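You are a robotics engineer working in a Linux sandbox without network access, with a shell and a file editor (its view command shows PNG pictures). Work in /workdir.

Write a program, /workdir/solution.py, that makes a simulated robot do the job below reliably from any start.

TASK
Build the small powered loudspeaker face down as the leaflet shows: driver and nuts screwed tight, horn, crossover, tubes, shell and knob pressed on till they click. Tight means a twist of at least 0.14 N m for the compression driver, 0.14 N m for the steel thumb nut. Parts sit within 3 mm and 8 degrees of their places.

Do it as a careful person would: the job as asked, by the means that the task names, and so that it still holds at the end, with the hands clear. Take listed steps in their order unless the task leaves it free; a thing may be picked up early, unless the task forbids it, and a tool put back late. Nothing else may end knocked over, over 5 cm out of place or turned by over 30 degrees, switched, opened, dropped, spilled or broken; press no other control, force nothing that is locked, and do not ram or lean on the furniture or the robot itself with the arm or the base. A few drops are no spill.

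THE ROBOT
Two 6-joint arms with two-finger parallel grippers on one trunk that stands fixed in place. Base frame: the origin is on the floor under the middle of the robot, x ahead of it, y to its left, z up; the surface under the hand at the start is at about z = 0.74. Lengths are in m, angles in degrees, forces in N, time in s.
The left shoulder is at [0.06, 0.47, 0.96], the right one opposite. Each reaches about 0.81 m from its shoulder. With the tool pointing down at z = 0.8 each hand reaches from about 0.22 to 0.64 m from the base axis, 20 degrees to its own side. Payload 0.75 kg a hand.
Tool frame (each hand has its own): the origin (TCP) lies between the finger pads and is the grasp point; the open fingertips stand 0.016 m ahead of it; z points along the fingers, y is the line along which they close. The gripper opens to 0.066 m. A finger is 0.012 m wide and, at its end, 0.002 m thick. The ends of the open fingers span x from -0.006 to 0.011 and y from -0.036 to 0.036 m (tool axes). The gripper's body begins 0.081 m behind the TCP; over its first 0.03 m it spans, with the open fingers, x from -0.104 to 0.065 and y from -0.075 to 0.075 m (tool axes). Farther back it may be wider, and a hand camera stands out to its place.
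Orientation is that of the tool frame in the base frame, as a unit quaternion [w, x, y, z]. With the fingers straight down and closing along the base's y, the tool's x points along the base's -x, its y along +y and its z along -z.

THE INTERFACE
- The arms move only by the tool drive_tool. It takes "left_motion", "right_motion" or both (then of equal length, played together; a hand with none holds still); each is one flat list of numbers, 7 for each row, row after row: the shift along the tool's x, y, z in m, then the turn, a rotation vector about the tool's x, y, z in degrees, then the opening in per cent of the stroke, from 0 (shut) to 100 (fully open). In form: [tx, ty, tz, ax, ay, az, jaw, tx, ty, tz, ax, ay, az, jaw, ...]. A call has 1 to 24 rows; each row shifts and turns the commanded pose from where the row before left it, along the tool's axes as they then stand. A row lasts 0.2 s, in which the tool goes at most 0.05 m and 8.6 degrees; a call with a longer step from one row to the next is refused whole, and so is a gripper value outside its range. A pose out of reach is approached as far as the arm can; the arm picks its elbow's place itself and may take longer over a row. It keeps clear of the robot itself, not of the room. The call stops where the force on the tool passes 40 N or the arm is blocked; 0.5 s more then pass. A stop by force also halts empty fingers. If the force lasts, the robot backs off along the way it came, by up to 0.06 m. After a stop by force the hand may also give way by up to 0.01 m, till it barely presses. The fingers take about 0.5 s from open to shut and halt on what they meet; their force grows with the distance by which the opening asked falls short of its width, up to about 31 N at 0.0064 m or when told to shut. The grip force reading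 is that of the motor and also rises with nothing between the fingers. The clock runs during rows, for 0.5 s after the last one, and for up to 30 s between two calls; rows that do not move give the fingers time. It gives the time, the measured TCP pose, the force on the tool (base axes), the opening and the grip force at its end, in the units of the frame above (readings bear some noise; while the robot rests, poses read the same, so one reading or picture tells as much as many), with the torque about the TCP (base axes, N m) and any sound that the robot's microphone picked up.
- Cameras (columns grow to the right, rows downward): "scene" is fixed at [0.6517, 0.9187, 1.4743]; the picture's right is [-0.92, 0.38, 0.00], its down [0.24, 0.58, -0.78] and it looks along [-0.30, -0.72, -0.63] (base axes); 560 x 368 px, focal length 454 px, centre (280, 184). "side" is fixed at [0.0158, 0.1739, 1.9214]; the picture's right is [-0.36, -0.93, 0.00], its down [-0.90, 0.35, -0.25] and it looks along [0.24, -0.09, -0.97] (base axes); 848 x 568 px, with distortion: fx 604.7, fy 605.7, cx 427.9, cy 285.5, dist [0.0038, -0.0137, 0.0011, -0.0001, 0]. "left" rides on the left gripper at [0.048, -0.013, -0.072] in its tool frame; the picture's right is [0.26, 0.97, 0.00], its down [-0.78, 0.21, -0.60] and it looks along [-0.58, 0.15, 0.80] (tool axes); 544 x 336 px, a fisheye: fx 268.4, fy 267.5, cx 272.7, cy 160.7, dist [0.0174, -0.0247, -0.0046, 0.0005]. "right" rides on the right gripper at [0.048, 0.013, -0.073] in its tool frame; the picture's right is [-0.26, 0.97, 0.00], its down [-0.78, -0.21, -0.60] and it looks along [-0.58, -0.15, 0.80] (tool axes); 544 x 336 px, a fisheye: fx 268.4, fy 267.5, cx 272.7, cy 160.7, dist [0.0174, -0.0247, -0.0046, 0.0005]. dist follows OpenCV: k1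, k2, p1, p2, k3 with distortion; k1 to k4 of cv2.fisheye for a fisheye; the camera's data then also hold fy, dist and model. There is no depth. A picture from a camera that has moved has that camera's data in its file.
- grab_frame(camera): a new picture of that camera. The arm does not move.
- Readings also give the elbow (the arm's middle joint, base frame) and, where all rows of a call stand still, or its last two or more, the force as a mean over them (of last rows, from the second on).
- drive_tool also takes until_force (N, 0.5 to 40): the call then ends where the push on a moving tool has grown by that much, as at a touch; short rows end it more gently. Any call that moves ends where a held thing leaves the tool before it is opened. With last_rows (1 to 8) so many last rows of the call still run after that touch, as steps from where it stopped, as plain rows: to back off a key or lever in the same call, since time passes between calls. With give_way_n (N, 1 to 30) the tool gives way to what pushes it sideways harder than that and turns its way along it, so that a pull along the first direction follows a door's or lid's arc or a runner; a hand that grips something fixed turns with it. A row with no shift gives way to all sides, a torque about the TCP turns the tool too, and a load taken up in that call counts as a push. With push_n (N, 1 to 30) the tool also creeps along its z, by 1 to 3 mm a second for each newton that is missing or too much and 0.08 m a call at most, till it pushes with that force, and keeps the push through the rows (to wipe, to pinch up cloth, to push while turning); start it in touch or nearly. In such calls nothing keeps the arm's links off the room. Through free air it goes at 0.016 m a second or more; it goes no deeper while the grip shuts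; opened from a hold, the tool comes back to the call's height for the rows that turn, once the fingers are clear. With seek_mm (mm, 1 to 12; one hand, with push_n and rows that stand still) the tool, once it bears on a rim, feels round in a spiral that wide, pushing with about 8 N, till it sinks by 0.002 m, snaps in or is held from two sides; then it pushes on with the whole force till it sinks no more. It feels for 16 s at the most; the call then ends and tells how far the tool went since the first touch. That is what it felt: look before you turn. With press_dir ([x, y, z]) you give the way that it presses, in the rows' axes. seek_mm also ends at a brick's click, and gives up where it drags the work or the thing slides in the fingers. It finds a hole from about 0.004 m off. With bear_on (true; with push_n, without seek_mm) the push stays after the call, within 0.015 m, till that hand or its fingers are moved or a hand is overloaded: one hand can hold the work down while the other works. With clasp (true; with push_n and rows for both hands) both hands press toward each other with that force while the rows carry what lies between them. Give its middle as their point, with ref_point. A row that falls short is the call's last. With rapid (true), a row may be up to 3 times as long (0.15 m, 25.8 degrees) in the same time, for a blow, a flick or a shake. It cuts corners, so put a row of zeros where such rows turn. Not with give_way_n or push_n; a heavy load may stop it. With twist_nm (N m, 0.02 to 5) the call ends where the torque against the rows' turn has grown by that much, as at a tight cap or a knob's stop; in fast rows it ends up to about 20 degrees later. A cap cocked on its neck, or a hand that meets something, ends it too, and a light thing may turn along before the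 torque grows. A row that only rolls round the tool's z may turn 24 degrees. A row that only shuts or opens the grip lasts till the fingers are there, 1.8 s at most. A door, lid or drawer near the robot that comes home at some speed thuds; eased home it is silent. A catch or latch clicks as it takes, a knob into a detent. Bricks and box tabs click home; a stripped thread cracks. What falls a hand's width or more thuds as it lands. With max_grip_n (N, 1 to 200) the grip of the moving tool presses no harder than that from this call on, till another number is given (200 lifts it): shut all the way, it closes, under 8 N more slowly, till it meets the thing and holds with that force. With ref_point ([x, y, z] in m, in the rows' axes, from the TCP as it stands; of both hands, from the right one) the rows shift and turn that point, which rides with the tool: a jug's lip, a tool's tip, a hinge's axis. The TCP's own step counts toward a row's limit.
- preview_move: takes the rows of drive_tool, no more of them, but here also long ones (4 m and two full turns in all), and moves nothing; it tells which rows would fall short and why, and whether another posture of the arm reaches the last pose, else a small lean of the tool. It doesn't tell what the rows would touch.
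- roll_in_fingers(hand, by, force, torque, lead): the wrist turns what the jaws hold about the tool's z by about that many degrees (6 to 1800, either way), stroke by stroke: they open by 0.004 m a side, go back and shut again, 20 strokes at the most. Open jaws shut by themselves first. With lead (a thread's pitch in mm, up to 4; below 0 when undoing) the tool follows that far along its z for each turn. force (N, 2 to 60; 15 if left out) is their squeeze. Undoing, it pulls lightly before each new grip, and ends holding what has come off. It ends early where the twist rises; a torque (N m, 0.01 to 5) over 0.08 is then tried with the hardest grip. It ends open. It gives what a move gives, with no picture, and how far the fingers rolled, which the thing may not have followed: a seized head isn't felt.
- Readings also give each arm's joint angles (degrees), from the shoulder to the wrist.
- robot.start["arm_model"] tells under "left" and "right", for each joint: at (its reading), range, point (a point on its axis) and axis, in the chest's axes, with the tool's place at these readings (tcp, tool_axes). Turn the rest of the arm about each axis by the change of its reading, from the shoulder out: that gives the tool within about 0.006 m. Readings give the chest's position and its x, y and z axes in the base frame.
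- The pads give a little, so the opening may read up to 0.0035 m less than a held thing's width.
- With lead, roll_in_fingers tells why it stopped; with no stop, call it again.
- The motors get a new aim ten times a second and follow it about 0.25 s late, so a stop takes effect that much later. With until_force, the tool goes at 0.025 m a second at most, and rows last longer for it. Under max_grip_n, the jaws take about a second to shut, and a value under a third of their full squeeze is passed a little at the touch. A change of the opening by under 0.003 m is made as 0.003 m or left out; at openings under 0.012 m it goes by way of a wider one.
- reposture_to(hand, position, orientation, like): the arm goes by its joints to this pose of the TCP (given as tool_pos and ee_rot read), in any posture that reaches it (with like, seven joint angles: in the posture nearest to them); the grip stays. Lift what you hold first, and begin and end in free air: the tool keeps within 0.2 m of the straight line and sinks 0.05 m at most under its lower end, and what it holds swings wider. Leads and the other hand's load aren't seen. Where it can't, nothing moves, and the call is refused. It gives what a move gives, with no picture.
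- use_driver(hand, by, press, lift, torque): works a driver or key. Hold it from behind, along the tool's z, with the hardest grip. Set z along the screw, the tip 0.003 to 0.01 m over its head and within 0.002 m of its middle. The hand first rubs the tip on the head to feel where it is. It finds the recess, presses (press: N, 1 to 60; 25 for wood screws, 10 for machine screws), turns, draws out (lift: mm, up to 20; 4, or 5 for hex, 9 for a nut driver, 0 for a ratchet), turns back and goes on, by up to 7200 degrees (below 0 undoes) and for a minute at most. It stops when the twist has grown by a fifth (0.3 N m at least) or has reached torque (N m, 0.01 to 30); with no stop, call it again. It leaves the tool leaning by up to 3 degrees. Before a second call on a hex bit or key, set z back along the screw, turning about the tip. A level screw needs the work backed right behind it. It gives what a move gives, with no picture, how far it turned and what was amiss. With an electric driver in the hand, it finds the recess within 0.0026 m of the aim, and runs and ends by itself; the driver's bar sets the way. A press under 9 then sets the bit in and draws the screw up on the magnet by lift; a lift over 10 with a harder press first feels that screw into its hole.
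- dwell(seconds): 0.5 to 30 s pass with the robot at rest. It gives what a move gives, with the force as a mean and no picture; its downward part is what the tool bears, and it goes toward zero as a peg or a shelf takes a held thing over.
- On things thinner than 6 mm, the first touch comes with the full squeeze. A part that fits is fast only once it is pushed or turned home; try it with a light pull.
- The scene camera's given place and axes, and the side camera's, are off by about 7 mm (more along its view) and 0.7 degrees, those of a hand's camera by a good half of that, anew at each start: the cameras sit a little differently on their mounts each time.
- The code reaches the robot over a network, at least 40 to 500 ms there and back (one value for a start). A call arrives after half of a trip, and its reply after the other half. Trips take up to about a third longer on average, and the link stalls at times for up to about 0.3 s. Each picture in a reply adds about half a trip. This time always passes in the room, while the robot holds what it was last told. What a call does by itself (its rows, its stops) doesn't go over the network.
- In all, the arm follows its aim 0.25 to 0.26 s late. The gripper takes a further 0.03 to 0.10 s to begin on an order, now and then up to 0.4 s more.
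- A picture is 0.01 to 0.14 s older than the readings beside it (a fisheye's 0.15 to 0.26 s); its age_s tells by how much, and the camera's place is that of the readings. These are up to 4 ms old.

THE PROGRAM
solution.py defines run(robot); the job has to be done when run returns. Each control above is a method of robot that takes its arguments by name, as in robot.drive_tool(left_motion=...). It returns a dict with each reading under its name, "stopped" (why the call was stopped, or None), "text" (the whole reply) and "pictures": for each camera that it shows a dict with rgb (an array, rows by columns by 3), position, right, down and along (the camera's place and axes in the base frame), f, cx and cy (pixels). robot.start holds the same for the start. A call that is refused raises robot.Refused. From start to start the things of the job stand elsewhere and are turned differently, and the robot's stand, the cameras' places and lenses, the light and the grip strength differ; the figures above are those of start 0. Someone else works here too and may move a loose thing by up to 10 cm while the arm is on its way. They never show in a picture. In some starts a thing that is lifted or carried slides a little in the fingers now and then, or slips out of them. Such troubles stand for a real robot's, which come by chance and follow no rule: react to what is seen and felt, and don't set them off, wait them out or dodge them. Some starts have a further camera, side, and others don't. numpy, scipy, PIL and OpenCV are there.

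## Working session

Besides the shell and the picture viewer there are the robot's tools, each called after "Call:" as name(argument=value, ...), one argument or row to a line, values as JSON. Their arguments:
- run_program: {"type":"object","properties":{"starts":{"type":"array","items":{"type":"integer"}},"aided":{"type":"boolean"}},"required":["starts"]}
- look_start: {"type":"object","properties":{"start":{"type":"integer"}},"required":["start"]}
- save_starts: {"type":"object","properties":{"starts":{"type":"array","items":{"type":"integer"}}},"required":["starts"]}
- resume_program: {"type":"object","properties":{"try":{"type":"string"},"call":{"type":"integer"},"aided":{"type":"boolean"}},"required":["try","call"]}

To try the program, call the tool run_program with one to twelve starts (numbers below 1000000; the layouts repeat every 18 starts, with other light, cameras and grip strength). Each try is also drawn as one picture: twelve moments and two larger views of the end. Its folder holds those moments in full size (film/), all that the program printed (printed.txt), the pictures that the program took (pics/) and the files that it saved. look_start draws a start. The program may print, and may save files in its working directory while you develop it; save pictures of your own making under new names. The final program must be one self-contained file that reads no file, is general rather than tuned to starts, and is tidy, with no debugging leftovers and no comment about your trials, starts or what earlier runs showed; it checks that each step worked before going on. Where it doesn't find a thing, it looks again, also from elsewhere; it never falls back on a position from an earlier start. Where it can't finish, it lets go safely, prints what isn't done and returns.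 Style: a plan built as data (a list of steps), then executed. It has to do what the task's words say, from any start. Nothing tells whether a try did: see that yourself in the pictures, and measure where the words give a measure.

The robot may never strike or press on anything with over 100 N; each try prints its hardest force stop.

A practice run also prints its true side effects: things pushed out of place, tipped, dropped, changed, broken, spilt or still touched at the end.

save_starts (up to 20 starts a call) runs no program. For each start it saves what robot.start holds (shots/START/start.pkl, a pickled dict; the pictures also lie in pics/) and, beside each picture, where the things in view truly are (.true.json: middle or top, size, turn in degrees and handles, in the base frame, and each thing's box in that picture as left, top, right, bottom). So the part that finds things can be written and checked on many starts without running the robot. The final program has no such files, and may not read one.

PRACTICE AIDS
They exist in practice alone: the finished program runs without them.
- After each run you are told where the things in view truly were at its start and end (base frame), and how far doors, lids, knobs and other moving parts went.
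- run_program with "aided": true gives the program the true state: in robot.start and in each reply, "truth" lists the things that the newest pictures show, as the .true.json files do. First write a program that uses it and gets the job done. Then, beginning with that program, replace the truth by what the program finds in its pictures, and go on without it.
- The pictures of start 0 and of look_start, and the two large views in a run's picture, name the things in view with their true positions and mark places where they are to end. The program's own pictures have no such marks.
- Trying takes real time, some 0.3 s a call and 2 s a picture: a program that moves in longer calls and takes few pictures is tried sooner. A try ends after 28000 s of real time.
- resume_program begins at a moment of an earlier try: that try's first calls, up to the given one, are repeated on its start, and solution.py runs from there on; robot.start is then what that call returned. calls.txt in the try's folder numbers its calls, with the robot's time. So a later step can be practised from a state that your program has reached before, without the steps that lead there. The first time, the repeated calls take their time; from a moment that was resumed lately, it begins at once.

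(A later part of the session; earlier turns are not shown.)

```bash
cd /workdir; ls; wc -l src/*.py solution.py; diff solution.py old/solution_035.py && echo same; ls runs/035_start173 | head; ls runs/035_start173/pics | wc -l
```

```text
dev
old
pics
runs
shots
solution.py
src
start0
view
    84 src/a_geometry.py
   151 src/b_shapes.py
    83 src/c_parts.py
   251 src/d_vision.py
   101 src/e_kinematics.py
    83 src/f_belief.py
   226 src/g_arm.py
   136 src/h_eyes.py
    84 src/i_room.py
   179 src/ia_survey.py
   497 src/j_planner.py
    55 src/k_plan.py
   313 src/l_mover.py
   478 src/m_worker.py
  2731 solution.py
  5452 total
same
calls.txt
film
film.png
pics
printed.txt
solution.py
630
```

```bash
cd /workdir; cat src/g_arm.py; cat src/e_kinematics.py
```

```text
# ---------------------------------------------------------------- arms

STROKE = 0.066
SOFTNESS = np.radians([0.17, 0.168, 0.168, 0.6, 0.6, 0.0])
FRICTION = np.radians([0.24, 0.09, 0.06, 0.12, 0.05, 0.2])
LOAD_FRICTION = np.radians([0.0, 0.088, 0.1, 0.1, 0.1, 0.0])
SLACK = np.radians([0.07, 0.07, 0.07, 0.15, 0.15, 0.25])
MOST_ROWS = 24


class Trouble(Exception):
    """A step did not go as it should."""


class Arm:
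    """One arm: where it truly is by its readings and their estimated errors, and how to get it somewhere."""

    def __init__(self, robot, belief, hand):
        start = robot.start
        self.robot, self.belief, self.hand = robot, belief, hand
        self.kinematics = Kinematics(start["arm_model"][hand], np.array(start["chest position"]))
        self.mount = inverse(tool_of(start, hand)) @ Picture(start["pictures"][hand]).read
        self.offsets = belief.add(np.radians([0.9, 0.9, 1.2, 2.5, 2.2, 3.2]))
        self.sag = belief.add(np.radians([0.03, 0.06]))
        self.stand = belief.add(spread_of(2.0, (0.25, 0.25, 0.01)))
        self.reach = belief.add(np.array([0.3, 0.3, 1.5]) * MM)
        self.slack = belief.add(SLACK)
        self.seat = belief.add(spread_of(3.0, 0.3))
        self.side = np.sign(self.kinematics.shoulder[1])
        self.held, self.load, self.width, self.jaw, self.pushing = None, 0.0, 0.0, 100.0, 0.0
        self.picture, self.tint, self.clicks, self.halted = None, None, 0, False
        self.q = self.kinematics.solve(tool_of(start, hand))
        self.way = np.zeros(6)
        self.note(start)

    def note(self, reply):
        q = self.kinematics.solve(tool_of(reply, self.hand))
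        moved = np.degrees(np.abs(q - self.q)).max()
        keep = np.exp(-moved / 12) * (0.85 if moved > 0.15 else 1.0)
        self.belief.loosen(self.slack, SLACK * np.sqrt(1 - keep ** 2), keep)
        self.q, self.opening, self.reply = q, reply[self.hand + "_grip_width"], reply
        self.torque = self.kinematics.weight(q, self.load)

    def slots(self):
        return [*self.offsets, *self.sag, *self.stand, *self.reach, *self.slack]

    def frames(self, values, torque):
        """Joint errors, and the errors before the shoulder and after the last joint."""
        errors = values[self.offsets] + values[self.slack]
        errors[1:3] += values[self.sag] * torque[1:3]
        shoulder = self.kinematics.shoulder
        return errors, pose(shoulder) @ nudge(values[self.stand]) @ pose(-shoulder), pose(values[self.reach])

    def pose(self, values=None, q=None):
        errors, before, after = self.frames(self.belief.mean if values is None else values, self.torque)
        return before @ self.kinematics.forward((self.q if q is None else q) + errors) @ after

    def camera_seat(self, values=None):
        step = (self.belief.mean if values is None else values)[self.seat]
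        return pose(step[:3]) @ self.mount @ pose(rotation=turn(step[3:]))

    def camera(self, values=None):
        return self.pose(values) @ self.camera_seat(values)

    def joints_for(self, tool):
        """What the joints read when the tool is truly there."""
        torque = self.kinematics.weight(self.kinematics.solve(tool), self.load)
        errors, before, after = self.frames(self.belief.mean, torque)
        return self.kinematics.solve(inverse(before) @ tool @ inverse(after)) - errors

    def lead(self, q, way):
        """How far the command is ahead of joints that move this way."""
        torque = self.kinematics.weight(q, self.load)
        return way * (FRICTION + LOAD_FRICTION * np.abs(torque)) - SOFTNESS * torque

    def call(self, control, **arguments):
        reply = getattr(self.robot, control)(**arguments)
        self.note(reply)
        self.clicks += any("heard" in line and "snap" in line for line in reply["text"].splitlines())
        if reply["stopped"]:
            self.halted, self.pushing = True, 0.0
        return reply

    def brace(self):
        """A stop makes the measured pose the command; this gives the command its lead again."""
        if self.halted:
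            self.halted, self.way, forward = False, np.zeros(6), self.kinematics.forward
            self.drive(split_step(inverse(forward(self.q)) @ forward(self.q + self.lead(self.q, self.way)), self.jaw))

    def hold(self, thing, load=0.0):
        self.held, self.load, self.width = thing, load, self.opening

    def has_lost(self):
        return self.held is not None and self.opening < 0.4 * self.width

    def drive(self, rows, **options):
        return self.call("drive_tool", **{self.hand + "_motion": [float(v) for row in rows for v in row]}, **options)

    def follow(self, path, rest=0, **options):
        """Leads the joint readings along a path, with the command ahead by the joints' sag and friction."""
        self.brace()
        rows, way, last = [], np.zeros(6), self.q
        command = self.kinematics.forward(self.q + self.lead(self.q, self.way))
        for q in path:
            going = np.abs(q - last) > np.radians(0.06)
            way, last = np.where(going, np.sign(q - last), way), np.where(going, q, last)
            before, command = command, self.kinematics.forward(q + self.lead(q, way))
            rows += split_step(inverse(before) @ command, self.jaw)
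        rows += [[0] * 6 + [self.jaw]] * rest
        self.way = way
        for first in range(0, len(rows), MOST_ROWS):
            reply = self.drive(rows[first:first + MOST_ROWS], **options)
            if reply["stopped"]:
                break
        return reply

    def path_to(self, tool, start, stride, degrees=7.0):
        """Joint path on which the wrist goes straight and the tool turns about the vertical as far as it can.

        Where that would twist the forearm round, the hand's joints turn evenly instead.
        """
        kinematics, goal = self.kinematics, self.joints_for(tool)
        a, b = kinematics.forward(start), kinematics.forward(goal)
        change = b[:3, :3] @ a[:3, :3].T
        tilt = rotvec(about("z", -yaw_of(change)) @ change)
        wrists = [p[:3, 3] - kinematics.hand * p[:3, 2] for p in (a, b)]
        rolled = np.degrees(goal[0] - start[0] - goal[5] + start[5] - goal[3] * np.cos(goal[4])
                            + start[3] * np.cos(start[4]))
        yaw = rolled + wrap(yaw_of(change) - rolled)
        count = int(np.ceil(1.25 * max(norm(b[:3, 3] - a[:3, 3]) / stride,
                                       np.hypot(yaw, np.degrees(norm(tilt))) / degrees, 0.1)))
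        path, shares = [], np.arange(1, count + 1) / count
        shares = 0.5 * shares + 0.25 * (1 - np.cos(np.pi * shares))
        for share in shares:
            rotation = about("z", share * yaw) @ turn(share * tilt) @ a[:3, :3]
            wrist = wrists[0] + share * (wrists[1] - wrists[0])
            q = kinematics.solve(pose(wrist + kinematics.hand * rotation[:, 2], rotation))
            expected = start[5] + share * (goal[5] - start[5])
            q[5] = expected + np.radians(wrap(np.degrees(q[5] - expected)))
            path.append(q)
        twists, bends = np.degrees(np.transpose(path)[3:5])
        if np.abs(twists).max() > 82 or bends.min() < 9 or np.abs(np.diff([start, *path], axis=0)).max() > 0.45:
            for q, share in zip(path, shares):
                q[3:] = start[3:] + share * (goal[3:] - start[3:])
        return path

    def path_through(self, tools, stride):
        path = [self.q]
        for tool in tools:
            path += self.path_to(tool, path[-1], stride)
        return path[1:]

    def move(self, *tools, stride=0.04, rest=0, **options):
        return self.follow(self.path_through(tools, stride), rest, **options)

    def is_wound(self):
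        """Whether the forearm has rolled over into the other posture."""
        return abs(self.reply[self.hand + "_joint angles"][4]) > 110

    def unwind(self, tool):
        q = self.kinematics.solve(tool)
        x, y, z, w = Rotation.from_matrix(tool[:3, :3]).as_quat()
        self.call("reposture_to", hand=self.hand, position=tool[:3, 3].tolist(), orientation=[w, x, y, z],
                  like=np.insert(np.degrees(q * self.kinematics.signs), 2, 0).tolist())
        self.halted = True

    def miss(self, tool):
        """Distance and angle from the tool to a pose."""
        step = step_of(inverse(self.pose()) @ tool)
        return norm(step[:3]), float(np.degrees(norm(step[3:])))

    def settle(self, tool, within):
        """Corrects the pose till it is good enough, asking a little less each time, and less of the height."""
        for leeway in (1, 1.3, 1.6, 2, 2.4, 2.8):
            if norm((self.pose() - tool)[:3, 3] * (1, 1, 0.55)) < leeway * within and self.miss(tool)[1] < 0.8 * leeway:
                break
            self.move(tool, stride=0.01, rest=1)

    def aim_jaws(self, opening):
        self.jaw = float(np.clip(100 * opening / STROKE, 0, 100))

    def still(self, rows, **options):
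        return self.drive([[0] * 6 + [self.jaw]] * rows, **options)

    def grip(self, opening, force=200):
        self.aim_jaws(opening)
        return self.still(1, max_grip_n=force)

    def roll(self, degrees, pace, rest=0, **options):
        """Turns the last joint alone, by pace degrees a row; gives the reply and how far it went.

        That shakes the other joints a little way out of their friction.
        """
        count, before = min(int(abs(degrees) / pace) + 1, MOST_ROWS - rest), self.q[5]
        rows = [[0] * 5 + [np.clip(degrees / count, -pace, pace), self.jaw]] * count
        reply = self.drive(rows + [[0] * 6 + [self.jaw]] * rest, **options)
        self.way = self.way * (1 - min(abs(degrees) / 1200, 0.25))
        return reply, float(np.degrees(self.q[5] - before))

    def bear_down(self, force):
        """Adds to the downward push by leading the command as far as the soft joints give to that force."""
        self.brace()
        kinematics = self.kinematics
        give = SOFTNESS * (kinematics.weight(self.q, force / 9.81) - kinematics.weight(self.q))
        step = step_of(inverse(kinematics.forward(self.q)) @ kinematics.forward(self.q + give))
        rows = [[*share * step[:3], *np.degrees(share * step[3:]), self.jaw] for share in (0.4, 0.35, 0.25, 0, 0)]
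        self.pushing += force
        return self.drive(rows)

    def ease(self):
        if self.pushing:
            self.bear_down(-self.pushing)

    def press(self, force, rows=4, **options):
        """Creeps straight down till the tool pushes with this force."""
        self.brace()
        here, lower = (self.kinematics.forward(self.joints_for(lifted(self.pose(), -depth))) for depth in (0, 0.01))
        down = unit((inverse(here) @ lower)[:3, 3])
        return self.still(rows, push_n=force, press_dir=down.tolist(), **options)


def split_step(step, jaw):
    """Rows short enough for the robot that make up a step of the tool."""
    spin = rotvec(step[:3, :3])
    count = int(max(norm(step[:3, 3]) / 0.049, np.degrees(norm(spin)) / 8.5)) + 1
    return [[*(turn(-spin * i / count) @ step[:3, 3] / count), *np.degrees(spin / count), jaw] for i in range(count)]
# ---------------------------------------------------------------- kinematics

DOWN = np.diag([-1.0, 1.0, -1.0])
TURNING = (0, 1, 3, 4, 5, 6)
REACH, SHOULDER_LIFT = 0.597, 12.6


class Kinematics:
    """Six joints: base, shoulder, elbow, forearm roll, wrist and tool roll, in radians, alike for both arms."""

    def __init__(self, model, chest):
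        points, at = np.array(model["point"]), np.radians(model["at"])
        self.shoulder = points[1] + chest
        self.signs = np.array([1, 1, 1, 1, 1, 1.0])
        self.signs[[0, 3, 5]] = np.sign(model["axis"][0][2])
        upper = points[3] - points[1]
        self.upper, self.fore = norm(upper), norm(points[5] - points[3])
        self.hand = norm(model["tcp"] - points[5])
        self.crook = np.arcsin(upper @ about("z", np.degrees(at[0] * self.signs[0]))[:, 0] / self.upper) - at[1]
        self.limits = np.sort(np.radians(model["range"])[list(TURNING)] * self.signs[:, None], 1)

    def chain(self, q):
        """The tool's pose, and a point and the axis of each joint."""
        links = ((0, 0, 0), self.upper * np.array([np.sin(self.crook), 0, np.cos(self.crook)]), (0, 0, self.fore),
                 (0, 0, 0), (0, 0, self.hand), (0, 0, 0))
        rotation, position, points, axes = np.eye(3), self.shoulder, [], []
        for angle, axis, link in zip(q, np.eye(3)[[2, 1, 1, 2, 1, 2]], links):
            points.append(position)
            axes.append(rotation @ axis)
            rotation = rotation @ turn(axis * angle)
            position = position + rotation @ link
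        return pose(position, rotation), np.array(points), np.array(axes)

    def forward(self, q):
        return self.chain(q)[0]

    def weight(self, q, load=0.0):
        """Torque of gravity on each joint, with a load in kg at the TCP."""
        tool, points, axes = self.chain(q)
        masses = np.array([0.8, 0.75, 0.8, load])
        centres = np.array([(points[1] + points[2]) / 2, (points[2] + points[4]) / 2,
                            0.55 * points[4] + 0.45 * tool[:3, 3], tool[:3, 3]])
        borne = masses * (np.arange(6)[:, None] <= (1, 2, 4, 5))
        arms = borne @ centres - borne.sum(1)[:, None] * points
        return 9.81 * (axes[:, 1] * arms[:, 0] - axes[:, 0] * arms[:, 1])

    def wrist(self, tool):
        """From the shoulder to the wrist."""
        return tool[..., :3, 3] - self.hand * tool[..., :3, 2] - self.shoulder

    def stretch(self, tool):
        return np.linalg.norm(self.wrist(tool), axis=-1)

    def within(self, tool):
        """The pose, drawn level toward the shoulder as far as it is out of reach."""
        x, y, z = self.wrist(tool)
        spare = min(np.sqrt(REACH ** 2 - z * z) / np.hypot(x, y) - 1, 0)
        return pose((spare * x, spare * y, 0)) @ tool

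    def solve(self, tool):
        """Joint angles with the elbow up and the forearm rolled least; a far pose gives a straight arm."""
        x, y, z = np.moveaxis(self.wrist(tool), -1, 0)
        base = np.arctan2(y, x)
        cosine = (x * x + y * y + z * z - self.upper ** 2 - self.fore ** 2) / (2 * self.upper * self.fore)
        bend = np.arccos(np.clip(cosine, -1, 1))
        lean = np.arctan2(np.hypot(x, y), z) - np.arctan2(np.sin(bend), self.upper / self.fore + np.cos(bend))
        across = np.stack([-np.sin(base), np.cos(base), 0 * base], -1)
        pitch = lean + bend
        along = np.stack([np.cos(base) * np.sin(pitch), np.sin(base) * np.sin(pitch), np.cos(pitch)], -1)
        rest = np.stack([np.cross(across, along), across, along], -2) @ tool[..., :3, :3]
        side = np.where(rest[..., 0, 2] >= 0, 1.0, -1.0)
        return np.stack([base, lean - self.crook, bend + self.crook,
                         np.arctan2(side * rest[..., 1, 2], side * rest[..., 0, 2]),
                         side * np.arccos(np.clip(rest[..., 2, 2], -1, 1)),
                         np.arctan2(side * rest[..., 2, 1], -side * rest[..., 2, 0])], -1)

    def burden(self, tool, q, load):
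        """Torque of gravity on the shoulder at many poses."""
        outward = np.stack([np.cos(q[..., 0]), np.sin(q[..., 0]), 0 * q[..., 0]], -1)
        wrist, tip = ((point * outward).sum(-1) for point in (self.wrist(tool), tool[..., :3, 3] - self.shoulder))
        return 9.81 * (0.775 * self.upper * np.sin(q[..., 1] + self.crook) + 0.815 * wrist + (0.36 + load) * tip)

    def strain(self, tool, load=0.0):
        """How awkward tool poses are; infinite where they are beyond the arm or near a limit or a singular posture."""
        q, stretch = self.solve(tool), self.stretch(tool)
        margin = np.degrees(np.minimum(q - self.limits[:, 0], self.limits[:, 1] - q).min(-1))
        twist, bend = np.degrees(np.abs(q[..., 3])), np.degrees(q[..., 4])
        lean = np.degrees(np.arccos(np.clip(-tool[..., 2, 2], -1, 1)))
        cost = (np.maximum(stretch - 0.55, 0) / 0.025) ** 2 + (lean / 30) ** 2 + (twist / 45) ** 2
        cost = cost + (np.maximum(30 - bend, 0) / 15) ** 2 + (np.maximum(20 - margin, 0) / 12) ** 2
        wrist, spare = self.wrist(tool), SHOULDER_LIFT - self.burden(tool, q, load)
        able = (wrist[..., 0] > 0.03) & (np.hypot(wrist[..., 0], wrist[..., 1]) > 0.13) & (stretch < REACH)
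        able &= (spare > 0) & (margin > 7) & (twist < 80) & (bend > 10)
        return np.where(able, cost + (np.maximum(0.7 - spare, 0) / 0.3) ** 2, np.inf)


def tool_of(reply, hand):
    w, x, y, z = reply[hand + "_ee_rot"]
    return pose(reply[hand + "_tool_pos"], Rotation.from_quat([x, y, z, w]).as_matrix())
```

```bash
cd /workdir; cat src/l_mover.py
```

```text
# ---------------------------------------------------------------- getting about

ON_TABLE = spread_of((2, 2, 0.2), (0.1, 0.1, 2))
JUST_FOUND = spread_of((3, 3, 0.2), (0.1, 0.1, 3))
CONVINCING, FURTHEST, SMALL = 1.1, 0.78, 0.07
FLOORS = (0, 0.02, 0.093, 0.115)
SURVEY = ((0.55, 0.05), (0.3, 0.03), (0.3, 0.28), (0.36, 0.52), (0.58, 0.55), (0.58, 0.3))


def joined(first, second):
    """One way after another, without going down between them only to rise again."""
    dips = len(first) > 1 and min(first[-2][2, 3], second[0][2, 3]) > first[-1][2, 3] + MM
    return first[:len(first) - dips] + second


class Mover:
    """Moves the hands through the room, one at a time, and looks with them."""

    def __init__(self, robot):
        self.belief, self.things = Belief(), []
        self.arms = [Arm(robot, self.belief, hand) for hand in ("left", "right")]
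        self.room = Room(self.things)
        self.eyes, self.planner = Eyes(robot, self.belief, self.room), Planner(self.arms, self.room)

    def go(self, arm, *tools, stride=0.04):
        reply = arm.move(*tools, stride=stride, rest=2)
        if arm.has_lost():
            raise Trouble(f"the {arm.held.kind} slipped out of the fingers")
        if reply["stopped"]:
            raise Trouble(f"the arm was stopped: {reply['stopped']}")
        if arm.is_wound():
            arm.unwind(self.home(arm))
            raise Trouble("the forearm rolled over")

    def rise(self, arm, height, stride=0.015):
        self.go(arm, arm.kinematics.within(lifted(arm.pose(), height)), stride=stride)

    @staticmethod
    def flight(arm, ends, relief, cloud):
        """The poses on a way up, over and down between two poses, as low as things allow; none if there is no way."""
        height = min(end[2, 3] for end in ends)
        while height < TABLE + 0.45:
            above = [arm.kinematics.within(lifted(end, max(height - end[2, 3], 0))) for end in ends]
            start = arm.joints_for(above[0])
            way = [arm.pose(q=q) for q in (start, *arm.path_to(above[1], start, 0.02))]
            lack = 18 * MM - relief.clearance(way, cloud, 20 * MM).min()
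            if lack < 0:
                return [*(corner for corner, end in zip(above, ends) if corner[2, 3] > end[2, 3] + 2 * MM), ends[1]]
            height += np.clip(lack, 0.008, 0.03)
        return []

    def fly(self, arm, tool):
        """Goes to a pose; gently with a load, and with a round one by the way on which a fall would do least harm."""
        cloud, relief = hand_cloud(arm, max(arm.opening, arm.jaw / 100 * STROKE)), self.room.relief(arm.held)
        if arm.held:
            cloud = np.vstack([cloud, apply(arm.held.local(), arm.held.shape.skin(10 * MM))])
        ends, stride = (arm.pose(), tool), 0.022 if arm.held else 0.04
        way = self.flight(arm, ends, relief, cloud)
        if not way:
            raise Trouble("there is no free way for the hand")
        if arm.held and arm.held.handling.turns == ROUND:
            halves = [[self.flight(arm, half, relief, cloud) for half in ((ends[0], stop), (stop, tool))]
                      for stop in self.planner.detours(arm, ends, relief, cloud)]
            ways = [way, *(joined(first, second) for first, second in halves if first and second)]
            points = [np.array([arm.pose(q=q)[:3, 3] for q in arm.path_through(way, stride)]) for way in ways]
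            way = ways[np.argmin([self.planner.harm(some).sum() for some in points])]
            log('  way', np.round([self.planner.harm(some).sum() for some in points], 2), *(fmt(t) for t in (ends[0], *way)))
        self.go(arm, *way, stride=stride)

    @staticmethod
    def home(arm):
        return pose(arm.kinematics.shoulder + (0.27, -0.03 * arm.side, 0.08), DOWN)

    def park(self, arm):
        if arm.miss(self.home(arm))[0] > 0.06:
            self.fly(arm, self.home(arm))

    def travel(self, arm, tool):
        for other in self.arms:
            if other is not arm:
                self.park(other)
        self.fly(arm, tool)

    def view(self, point, distance, arms=None, unlike=()):
        """Looks at a point with the arm that is best placed for it, otherwise than in some earlier pictures."""
        lines = [unit(point - picture.pose[:3, 3]) for picture in unlike]
        options = [(*self.planner.viewpoint(arm, point, distance, lines), arm) for arm in arms or self.arms]
        tool, cost, arm = min(options, key=lambda option: option[1])
        if not np.isfinite(cost):
            return []
        arm.aim_jaws(STROKE)
        self.travel(arm, tool)
        return [self.eyes.look(arm)]

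    def view_round(self, point, distances, arms=None):
        pictures = []
        for distance in distances:
            pictures += self.view(point, distance, arms, pictures)
        return pictures

    def scan(self, distance, shift=0.0):
        return [picture for arm in self.arms for x, y in SURVEY
                for picture in self.view(np.array([x + shift, arm.side * (y + shift), TABLE]), distance, [arm])]


# ---------------------------------------------------------------- keeping track

def rests_of(thing, fallen):
    """The ways in which a thing may rest, each with its distinct yaws."""
    handling = thing.handling
    rests = [(np.eye(4), [0] if handling.turns == ROUND else range(0, 360 // handling.turns, 5))]
    if handling.length or handling.turns == ROUND and fallen:
        rests.append((resting(thing.shape, handling.tipped), range(0, 180 if handling.length else 360, 12)))
    if handling.turns == ROUND and fallen and not handling.length:
        rests.append((resting(thing.shape, 180), [0]))
    return rests


def is_as_before(thing, place):
    """Whether a place is turned about as the thing was when last seen, if it has been."""
    change = thing.pose()[:3, :3].T @ place[:3, :3]
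    return thing.pose()[2, 3] > 0.5 and change[2, 2] > 0.7 and (thing.handling.turns > 1 or change[0, 0] > 0.5)


def best_match(thing, pictures):
    """How well the two best pictures show a thing; -1 if none has it in view."""
    shown = sorted(picture.shows(thing) for picture in pictures if picture.shows(thing) >= 0)
    return max(np.mean(shown[-2:]), shown[-1] - 0.1) if shown else -1.0


class Scout(Mover):
    """Finds the parts, and finds them again when they are not where they were."""

    def __init__(self, robot):
        super().__init__(robot)
        self.missing = [Thing(self.belief, kind, HANDLING[kind]) for kind in ("baffle", *(step.kind for step in PLAN))]
        self.baffle, self.start, self.mistaken = self.missing[0], robot.start, set()

    def part(self, kind):
        for thing in self.things:
            if thing.kind == kind:
                return thing
        raise Trouble(f"the {kind} is not to be seen")

    def strike_off(self, root):
        for thing in [thing for thing in self.things if thing.root() is root]:
            self.things.remove(thing)
            self.missing.append(thing)

    def enter(self, root, place, spread):
        root.put(None, place, spread)
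        root.handling = HANDLING[root.kind]
        for thing in [thing for thing in self.missing if thing.root() is root]:
            self.missing.remove(thing)
            self.things.append(thing)
        log('found', root.kind, fmt(place))

    def find_baffle(self, pictures):
        """Finds the baffle in single pictures, which needs no good knowledge of the arms."""
        bodies, rest = [(self.baffle.shape, np.eye(4))], (np.eye(4), range(0, 360, 9))
        guesses = [(*guess, picture) for picture in pictures
                   for guess in Survey([picture], []).guesses(bodies, rest)[:1]]
        guesses.sort(key=lambda guess: -guess[0])
        before = self.belief.state()
        for _, place, first in guesses[:4]:
            self.enter(self.baffle, place, spread_of((30, 30, 0.2), (0.1, 0.1, 6)))
            best = sorted((guess[2] for guess in guesses), key=lambda picture: picture is not first)
            self.eyes.review(best)
            if all(any(p.arm is arm and p.shows(self.baffle) > GOOD_MATCH for p in best) for arm in self.arms):
                self.eyes.review([picture for picture in pictures if picture not in best])
                return
            self.strike_off(self.baffle)
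            self.belief.restore(before)

    def candidates(self, survey, root, fallen, count):
        """Poses in which the survey shows a missing thing, the most convincing first."""
        bodies = [(t.shape, inverse(root.pose()) @ t.pose()) for t in self.missing if t.root() is root]
        heights, guesses = Relief([(thing.shape, thing.pose()) for thing in self.things]).heights, []
        floors = cv2.morphologyEx(heights, cv2.MORPH_CLOSE, disc(0.012))[cells_of(PLOTS)] - TABLE
        area = self.room.open_top()[cells_of(PLOTS)] if fallen and root.shape.size < SMALL else PLOTS[..., 0] < FURTHEST
        nearby = np.linalg.norm(PLOTS - root.pose()[:2, 3], axis=-1) < 0.13
        for floor in FLOORS if fallen and root.shape.size < 0.3 and root not in self.mistaken else (0,):
            allowed = (np.abs(floors - floor) < (0.008 if root.shape.size < 0.1 else 0.03)) & area
            allowed &= nearby | (floor < 0.05)
            for rest in rests_of(root, fallen) if allowed.sum() > 50 else ():
                guesses += survey.guesses(bodies, rest, floor, allowed)
        guesses.sort(key=lambda guess: -guess[0])
        results = []
        for _, place in [guess for guess in guesses[:count + 3] if guess[0] > 0.75 * guesses[0][0]]:
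            support, place = survey.confirm(bodies, place)
            for yaw in (0, 180)[:1 + (root.handling.turns == 1)] if support > 0.25 else ():
                support, twin = survey.confirm(bodies, place @ flat_pose(0, 0, 0, yaw))
                results.append((support + survey.score(bodies, twin) + 0.12 * is_as_before(root, twin), twin))
                log('  candidate', root.kind, round(results[-1][0] - support, 2), round(support, 2), fmt(twin))
        return [place for merit, place in sorted(results, key=lambda result: -result[0]) if merit > CONVINCING]

    def find_missing(self, pictures, fallen=False, least=0.0):
        """Looks in some pictures for the missing things that have at least some size."""
        roots = sorted((t for t in self.missing if not t.parent and t.shape.size > least), key=lambda t: -t.shape.size)
        survey = Survey(pictures, self.things) if roots else None
        for kind in dict.fromkeys(root.kind for root in roots):
            wanted, taken = [root for root in roots if root.kind == kind], []
            for place in self.candidates(survey, wanted[0], fallen, len(wanted)):
                corners = apply(place, SHAPES[kind].corners)
                if wanted and all(norm(corners.mean(0) - other) > 0.02 for other in taken):
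                    taken.append(corners.mean(0))
                    on_table = corners[:, 2].min() < TABLE + 0.01
                    self.enter(wanted.pop(), place, JUST_FOUND if on_table else spread_of(3, 6))

    def look_over(self, thing):
        size = thing.shape.size
        return self.view_round(apply(thing.pose(), thing.shape.corners.mean(0)), (0.21 + size / 4, 0.19 + size / 4))

    def make_out(self, thing, pictures):
        """Makes out from close pictures how a thing that may have fallen has come to rest."""
        corners = apply(thing.pose(), thing.shape.corners)
        if thing.handling.turns == ROUND and not thing.handling.length:
            foot = (*(corners.min(0) + corners.max(0))[:2] / 2, corners[:, 2].min())
            places = [flat_pose(*foot, yaw) @ rest for rest, yaws in rests_of(thing, True) for yaw in yaws[::2]]
            merits = [sum(self.eyes.surplus(picture, thing, place) for picture in pictures)
                      for place in (*places, thing.pose())]
            log('  rests', thing.kind, np.round(merits))
            if max(merits) > merits[-1] + 3:
                thing.put(None, places[np.argmax(merits)], spread_of((3, 3, 0.4), (1, 1, 10)))
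                self.eyes.review(pictures)
        elif thing is not self.baffle and 0 <= best_match(thing, pictures) < GOOD_MATCH:
            thing.loosen(5, 6)
            self.eyes.review(pictures)

    def look_on_site(self, step):
        """Looks whether a round part that went missing over the site of a step has dropped on to it."""
        site = self.baffle.pose() @ step.nominal()
        for thing in [t for t in self.missing if t.kind == step.kind and norm((t.pose() - site)[:2, 3]) < 0.03][:1]:
            if thing.handling.turns == ROUND:
                pictures = self.view_round(site[:3, 3], (0.21, 0.19, 0.19))
                places = [lifted(site, share * step.rise * MM) for share in (0.3, 0.65, 1)]
                merits = [sum(self.eyes.surplus(picture, thing, place) for picture in pictures) for place in places]
                log('  on site?', thing.kind, np.round(merits))
                if max(merits) > 6:
                    self.enter(thing, places[np.argmax(merits)], spread_of(2, 2))
                    self.eyes.review(pictures)
            else:
                place = flat_pose(*thing.pose()[:2, 3], site[2, 3] + 0.4 * step.rise * MM, yaw_of(thing.pose()))
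                self.enter(thing, place, spread_of((3, 3, 0.4 * step.rise), (2, 2, 3)))
                pictures = self.look_over(thing)
                self.make_out(thing, pictures)
                log('  on site?', thing.kind, round(best_match(thing, pictures), 2))
                if best_match(thing, pictures) < GOOD_MATCH:
                    self.strike_off(thing)

    def weed(self, pictures):
        """Strikes off the things that the pictures should show and do not; in doubt it adds closer ones."""
        for root in [thing for thing in self.things if not thing.parent]:
            match = best_match(root, pictures)
            if 0.12 < match < FAIR_MATCH:
                pictures += self.look_over(root)
                match = best_match(root, pictures)
            if 0 <= match < FAIR_MATCH:
                log('struck off', root.kind, round(match, 2))
                self.strike_off(root)

    def sight_baffle(self, distances):
        for arm in self.arms:
            self.view_round(self.part("baffle").pose()[:3, 3] + (-0.05, 0.1 * arm.side, 0), distances, [arm])

    def take_over(self):
        """Finds the table, the parts and the errors of the arms."""
        pictures = [self.eyes.snap(arm, self.start) for arm in self.arms]
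        for picture in pictures:
            self.eyes.find_seat(picture.arm, picture)
        self.eyes.review(pictures)
        for attempt, (distance, shift) in enumerate(((0.39, 0), (0.29, 0.02), (0.37, 0.05), (0.33, -0.04))):
            latest = self.scan(distance, shift)
            self.weed(latest)
            pictures += latest
            for arm in self.arms:
                arm.tint = table_hue([picture for picture in pictures if picture.arm is arm])
            if self.baffle in self.missing:
                self.find_baffle(pictures)
            if self.baffle in self.things and self.missing:
                self.find_missing(pictures, least=SMALL)
                self.belief.relax()
                self.eyes.review(pictures)
                self.find_missing(pictures, attempt > 1)
            if self.baffle in self.things:
                Survey(pictures, self.things).chart(self.room)
            if attempt and not self.missing:
                break
        self.sight_baffle((0.24, 0.2))

    def take_stock(self, point):
        """Looks round a point, and further off if that does not show all that has moved or is missing.

        A part for which something on the loudspeaker was mistaken is this once looked for on the table alone.
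        """
        pictures = self.view_round(point, (0.28, 0.24, 0.22))
        for distance, shift in ((0, 0), (0.33, 0), (0.27, 0.04)):
            if distance:
                pictures += self.scan(distance, shift)
            self.weed(pictures)
            if self.missing:
                known = list(self.things)
                self.find_missing(pictures, True)
                for thing in [thing for thing in self.things if thing not in known and not thing.parent]:
                    for picture in pictures:
                        picture.seen = {t: edges for t, edges in picture.seen.items() if t.root() is not thing}
                    closer = self.look_over(thing)
                    self.make_out(thing, closer)
                    pictures += closer
                self.weed(pictures)
            if not self.missing:
                break
        self.mistaken.clear()
```

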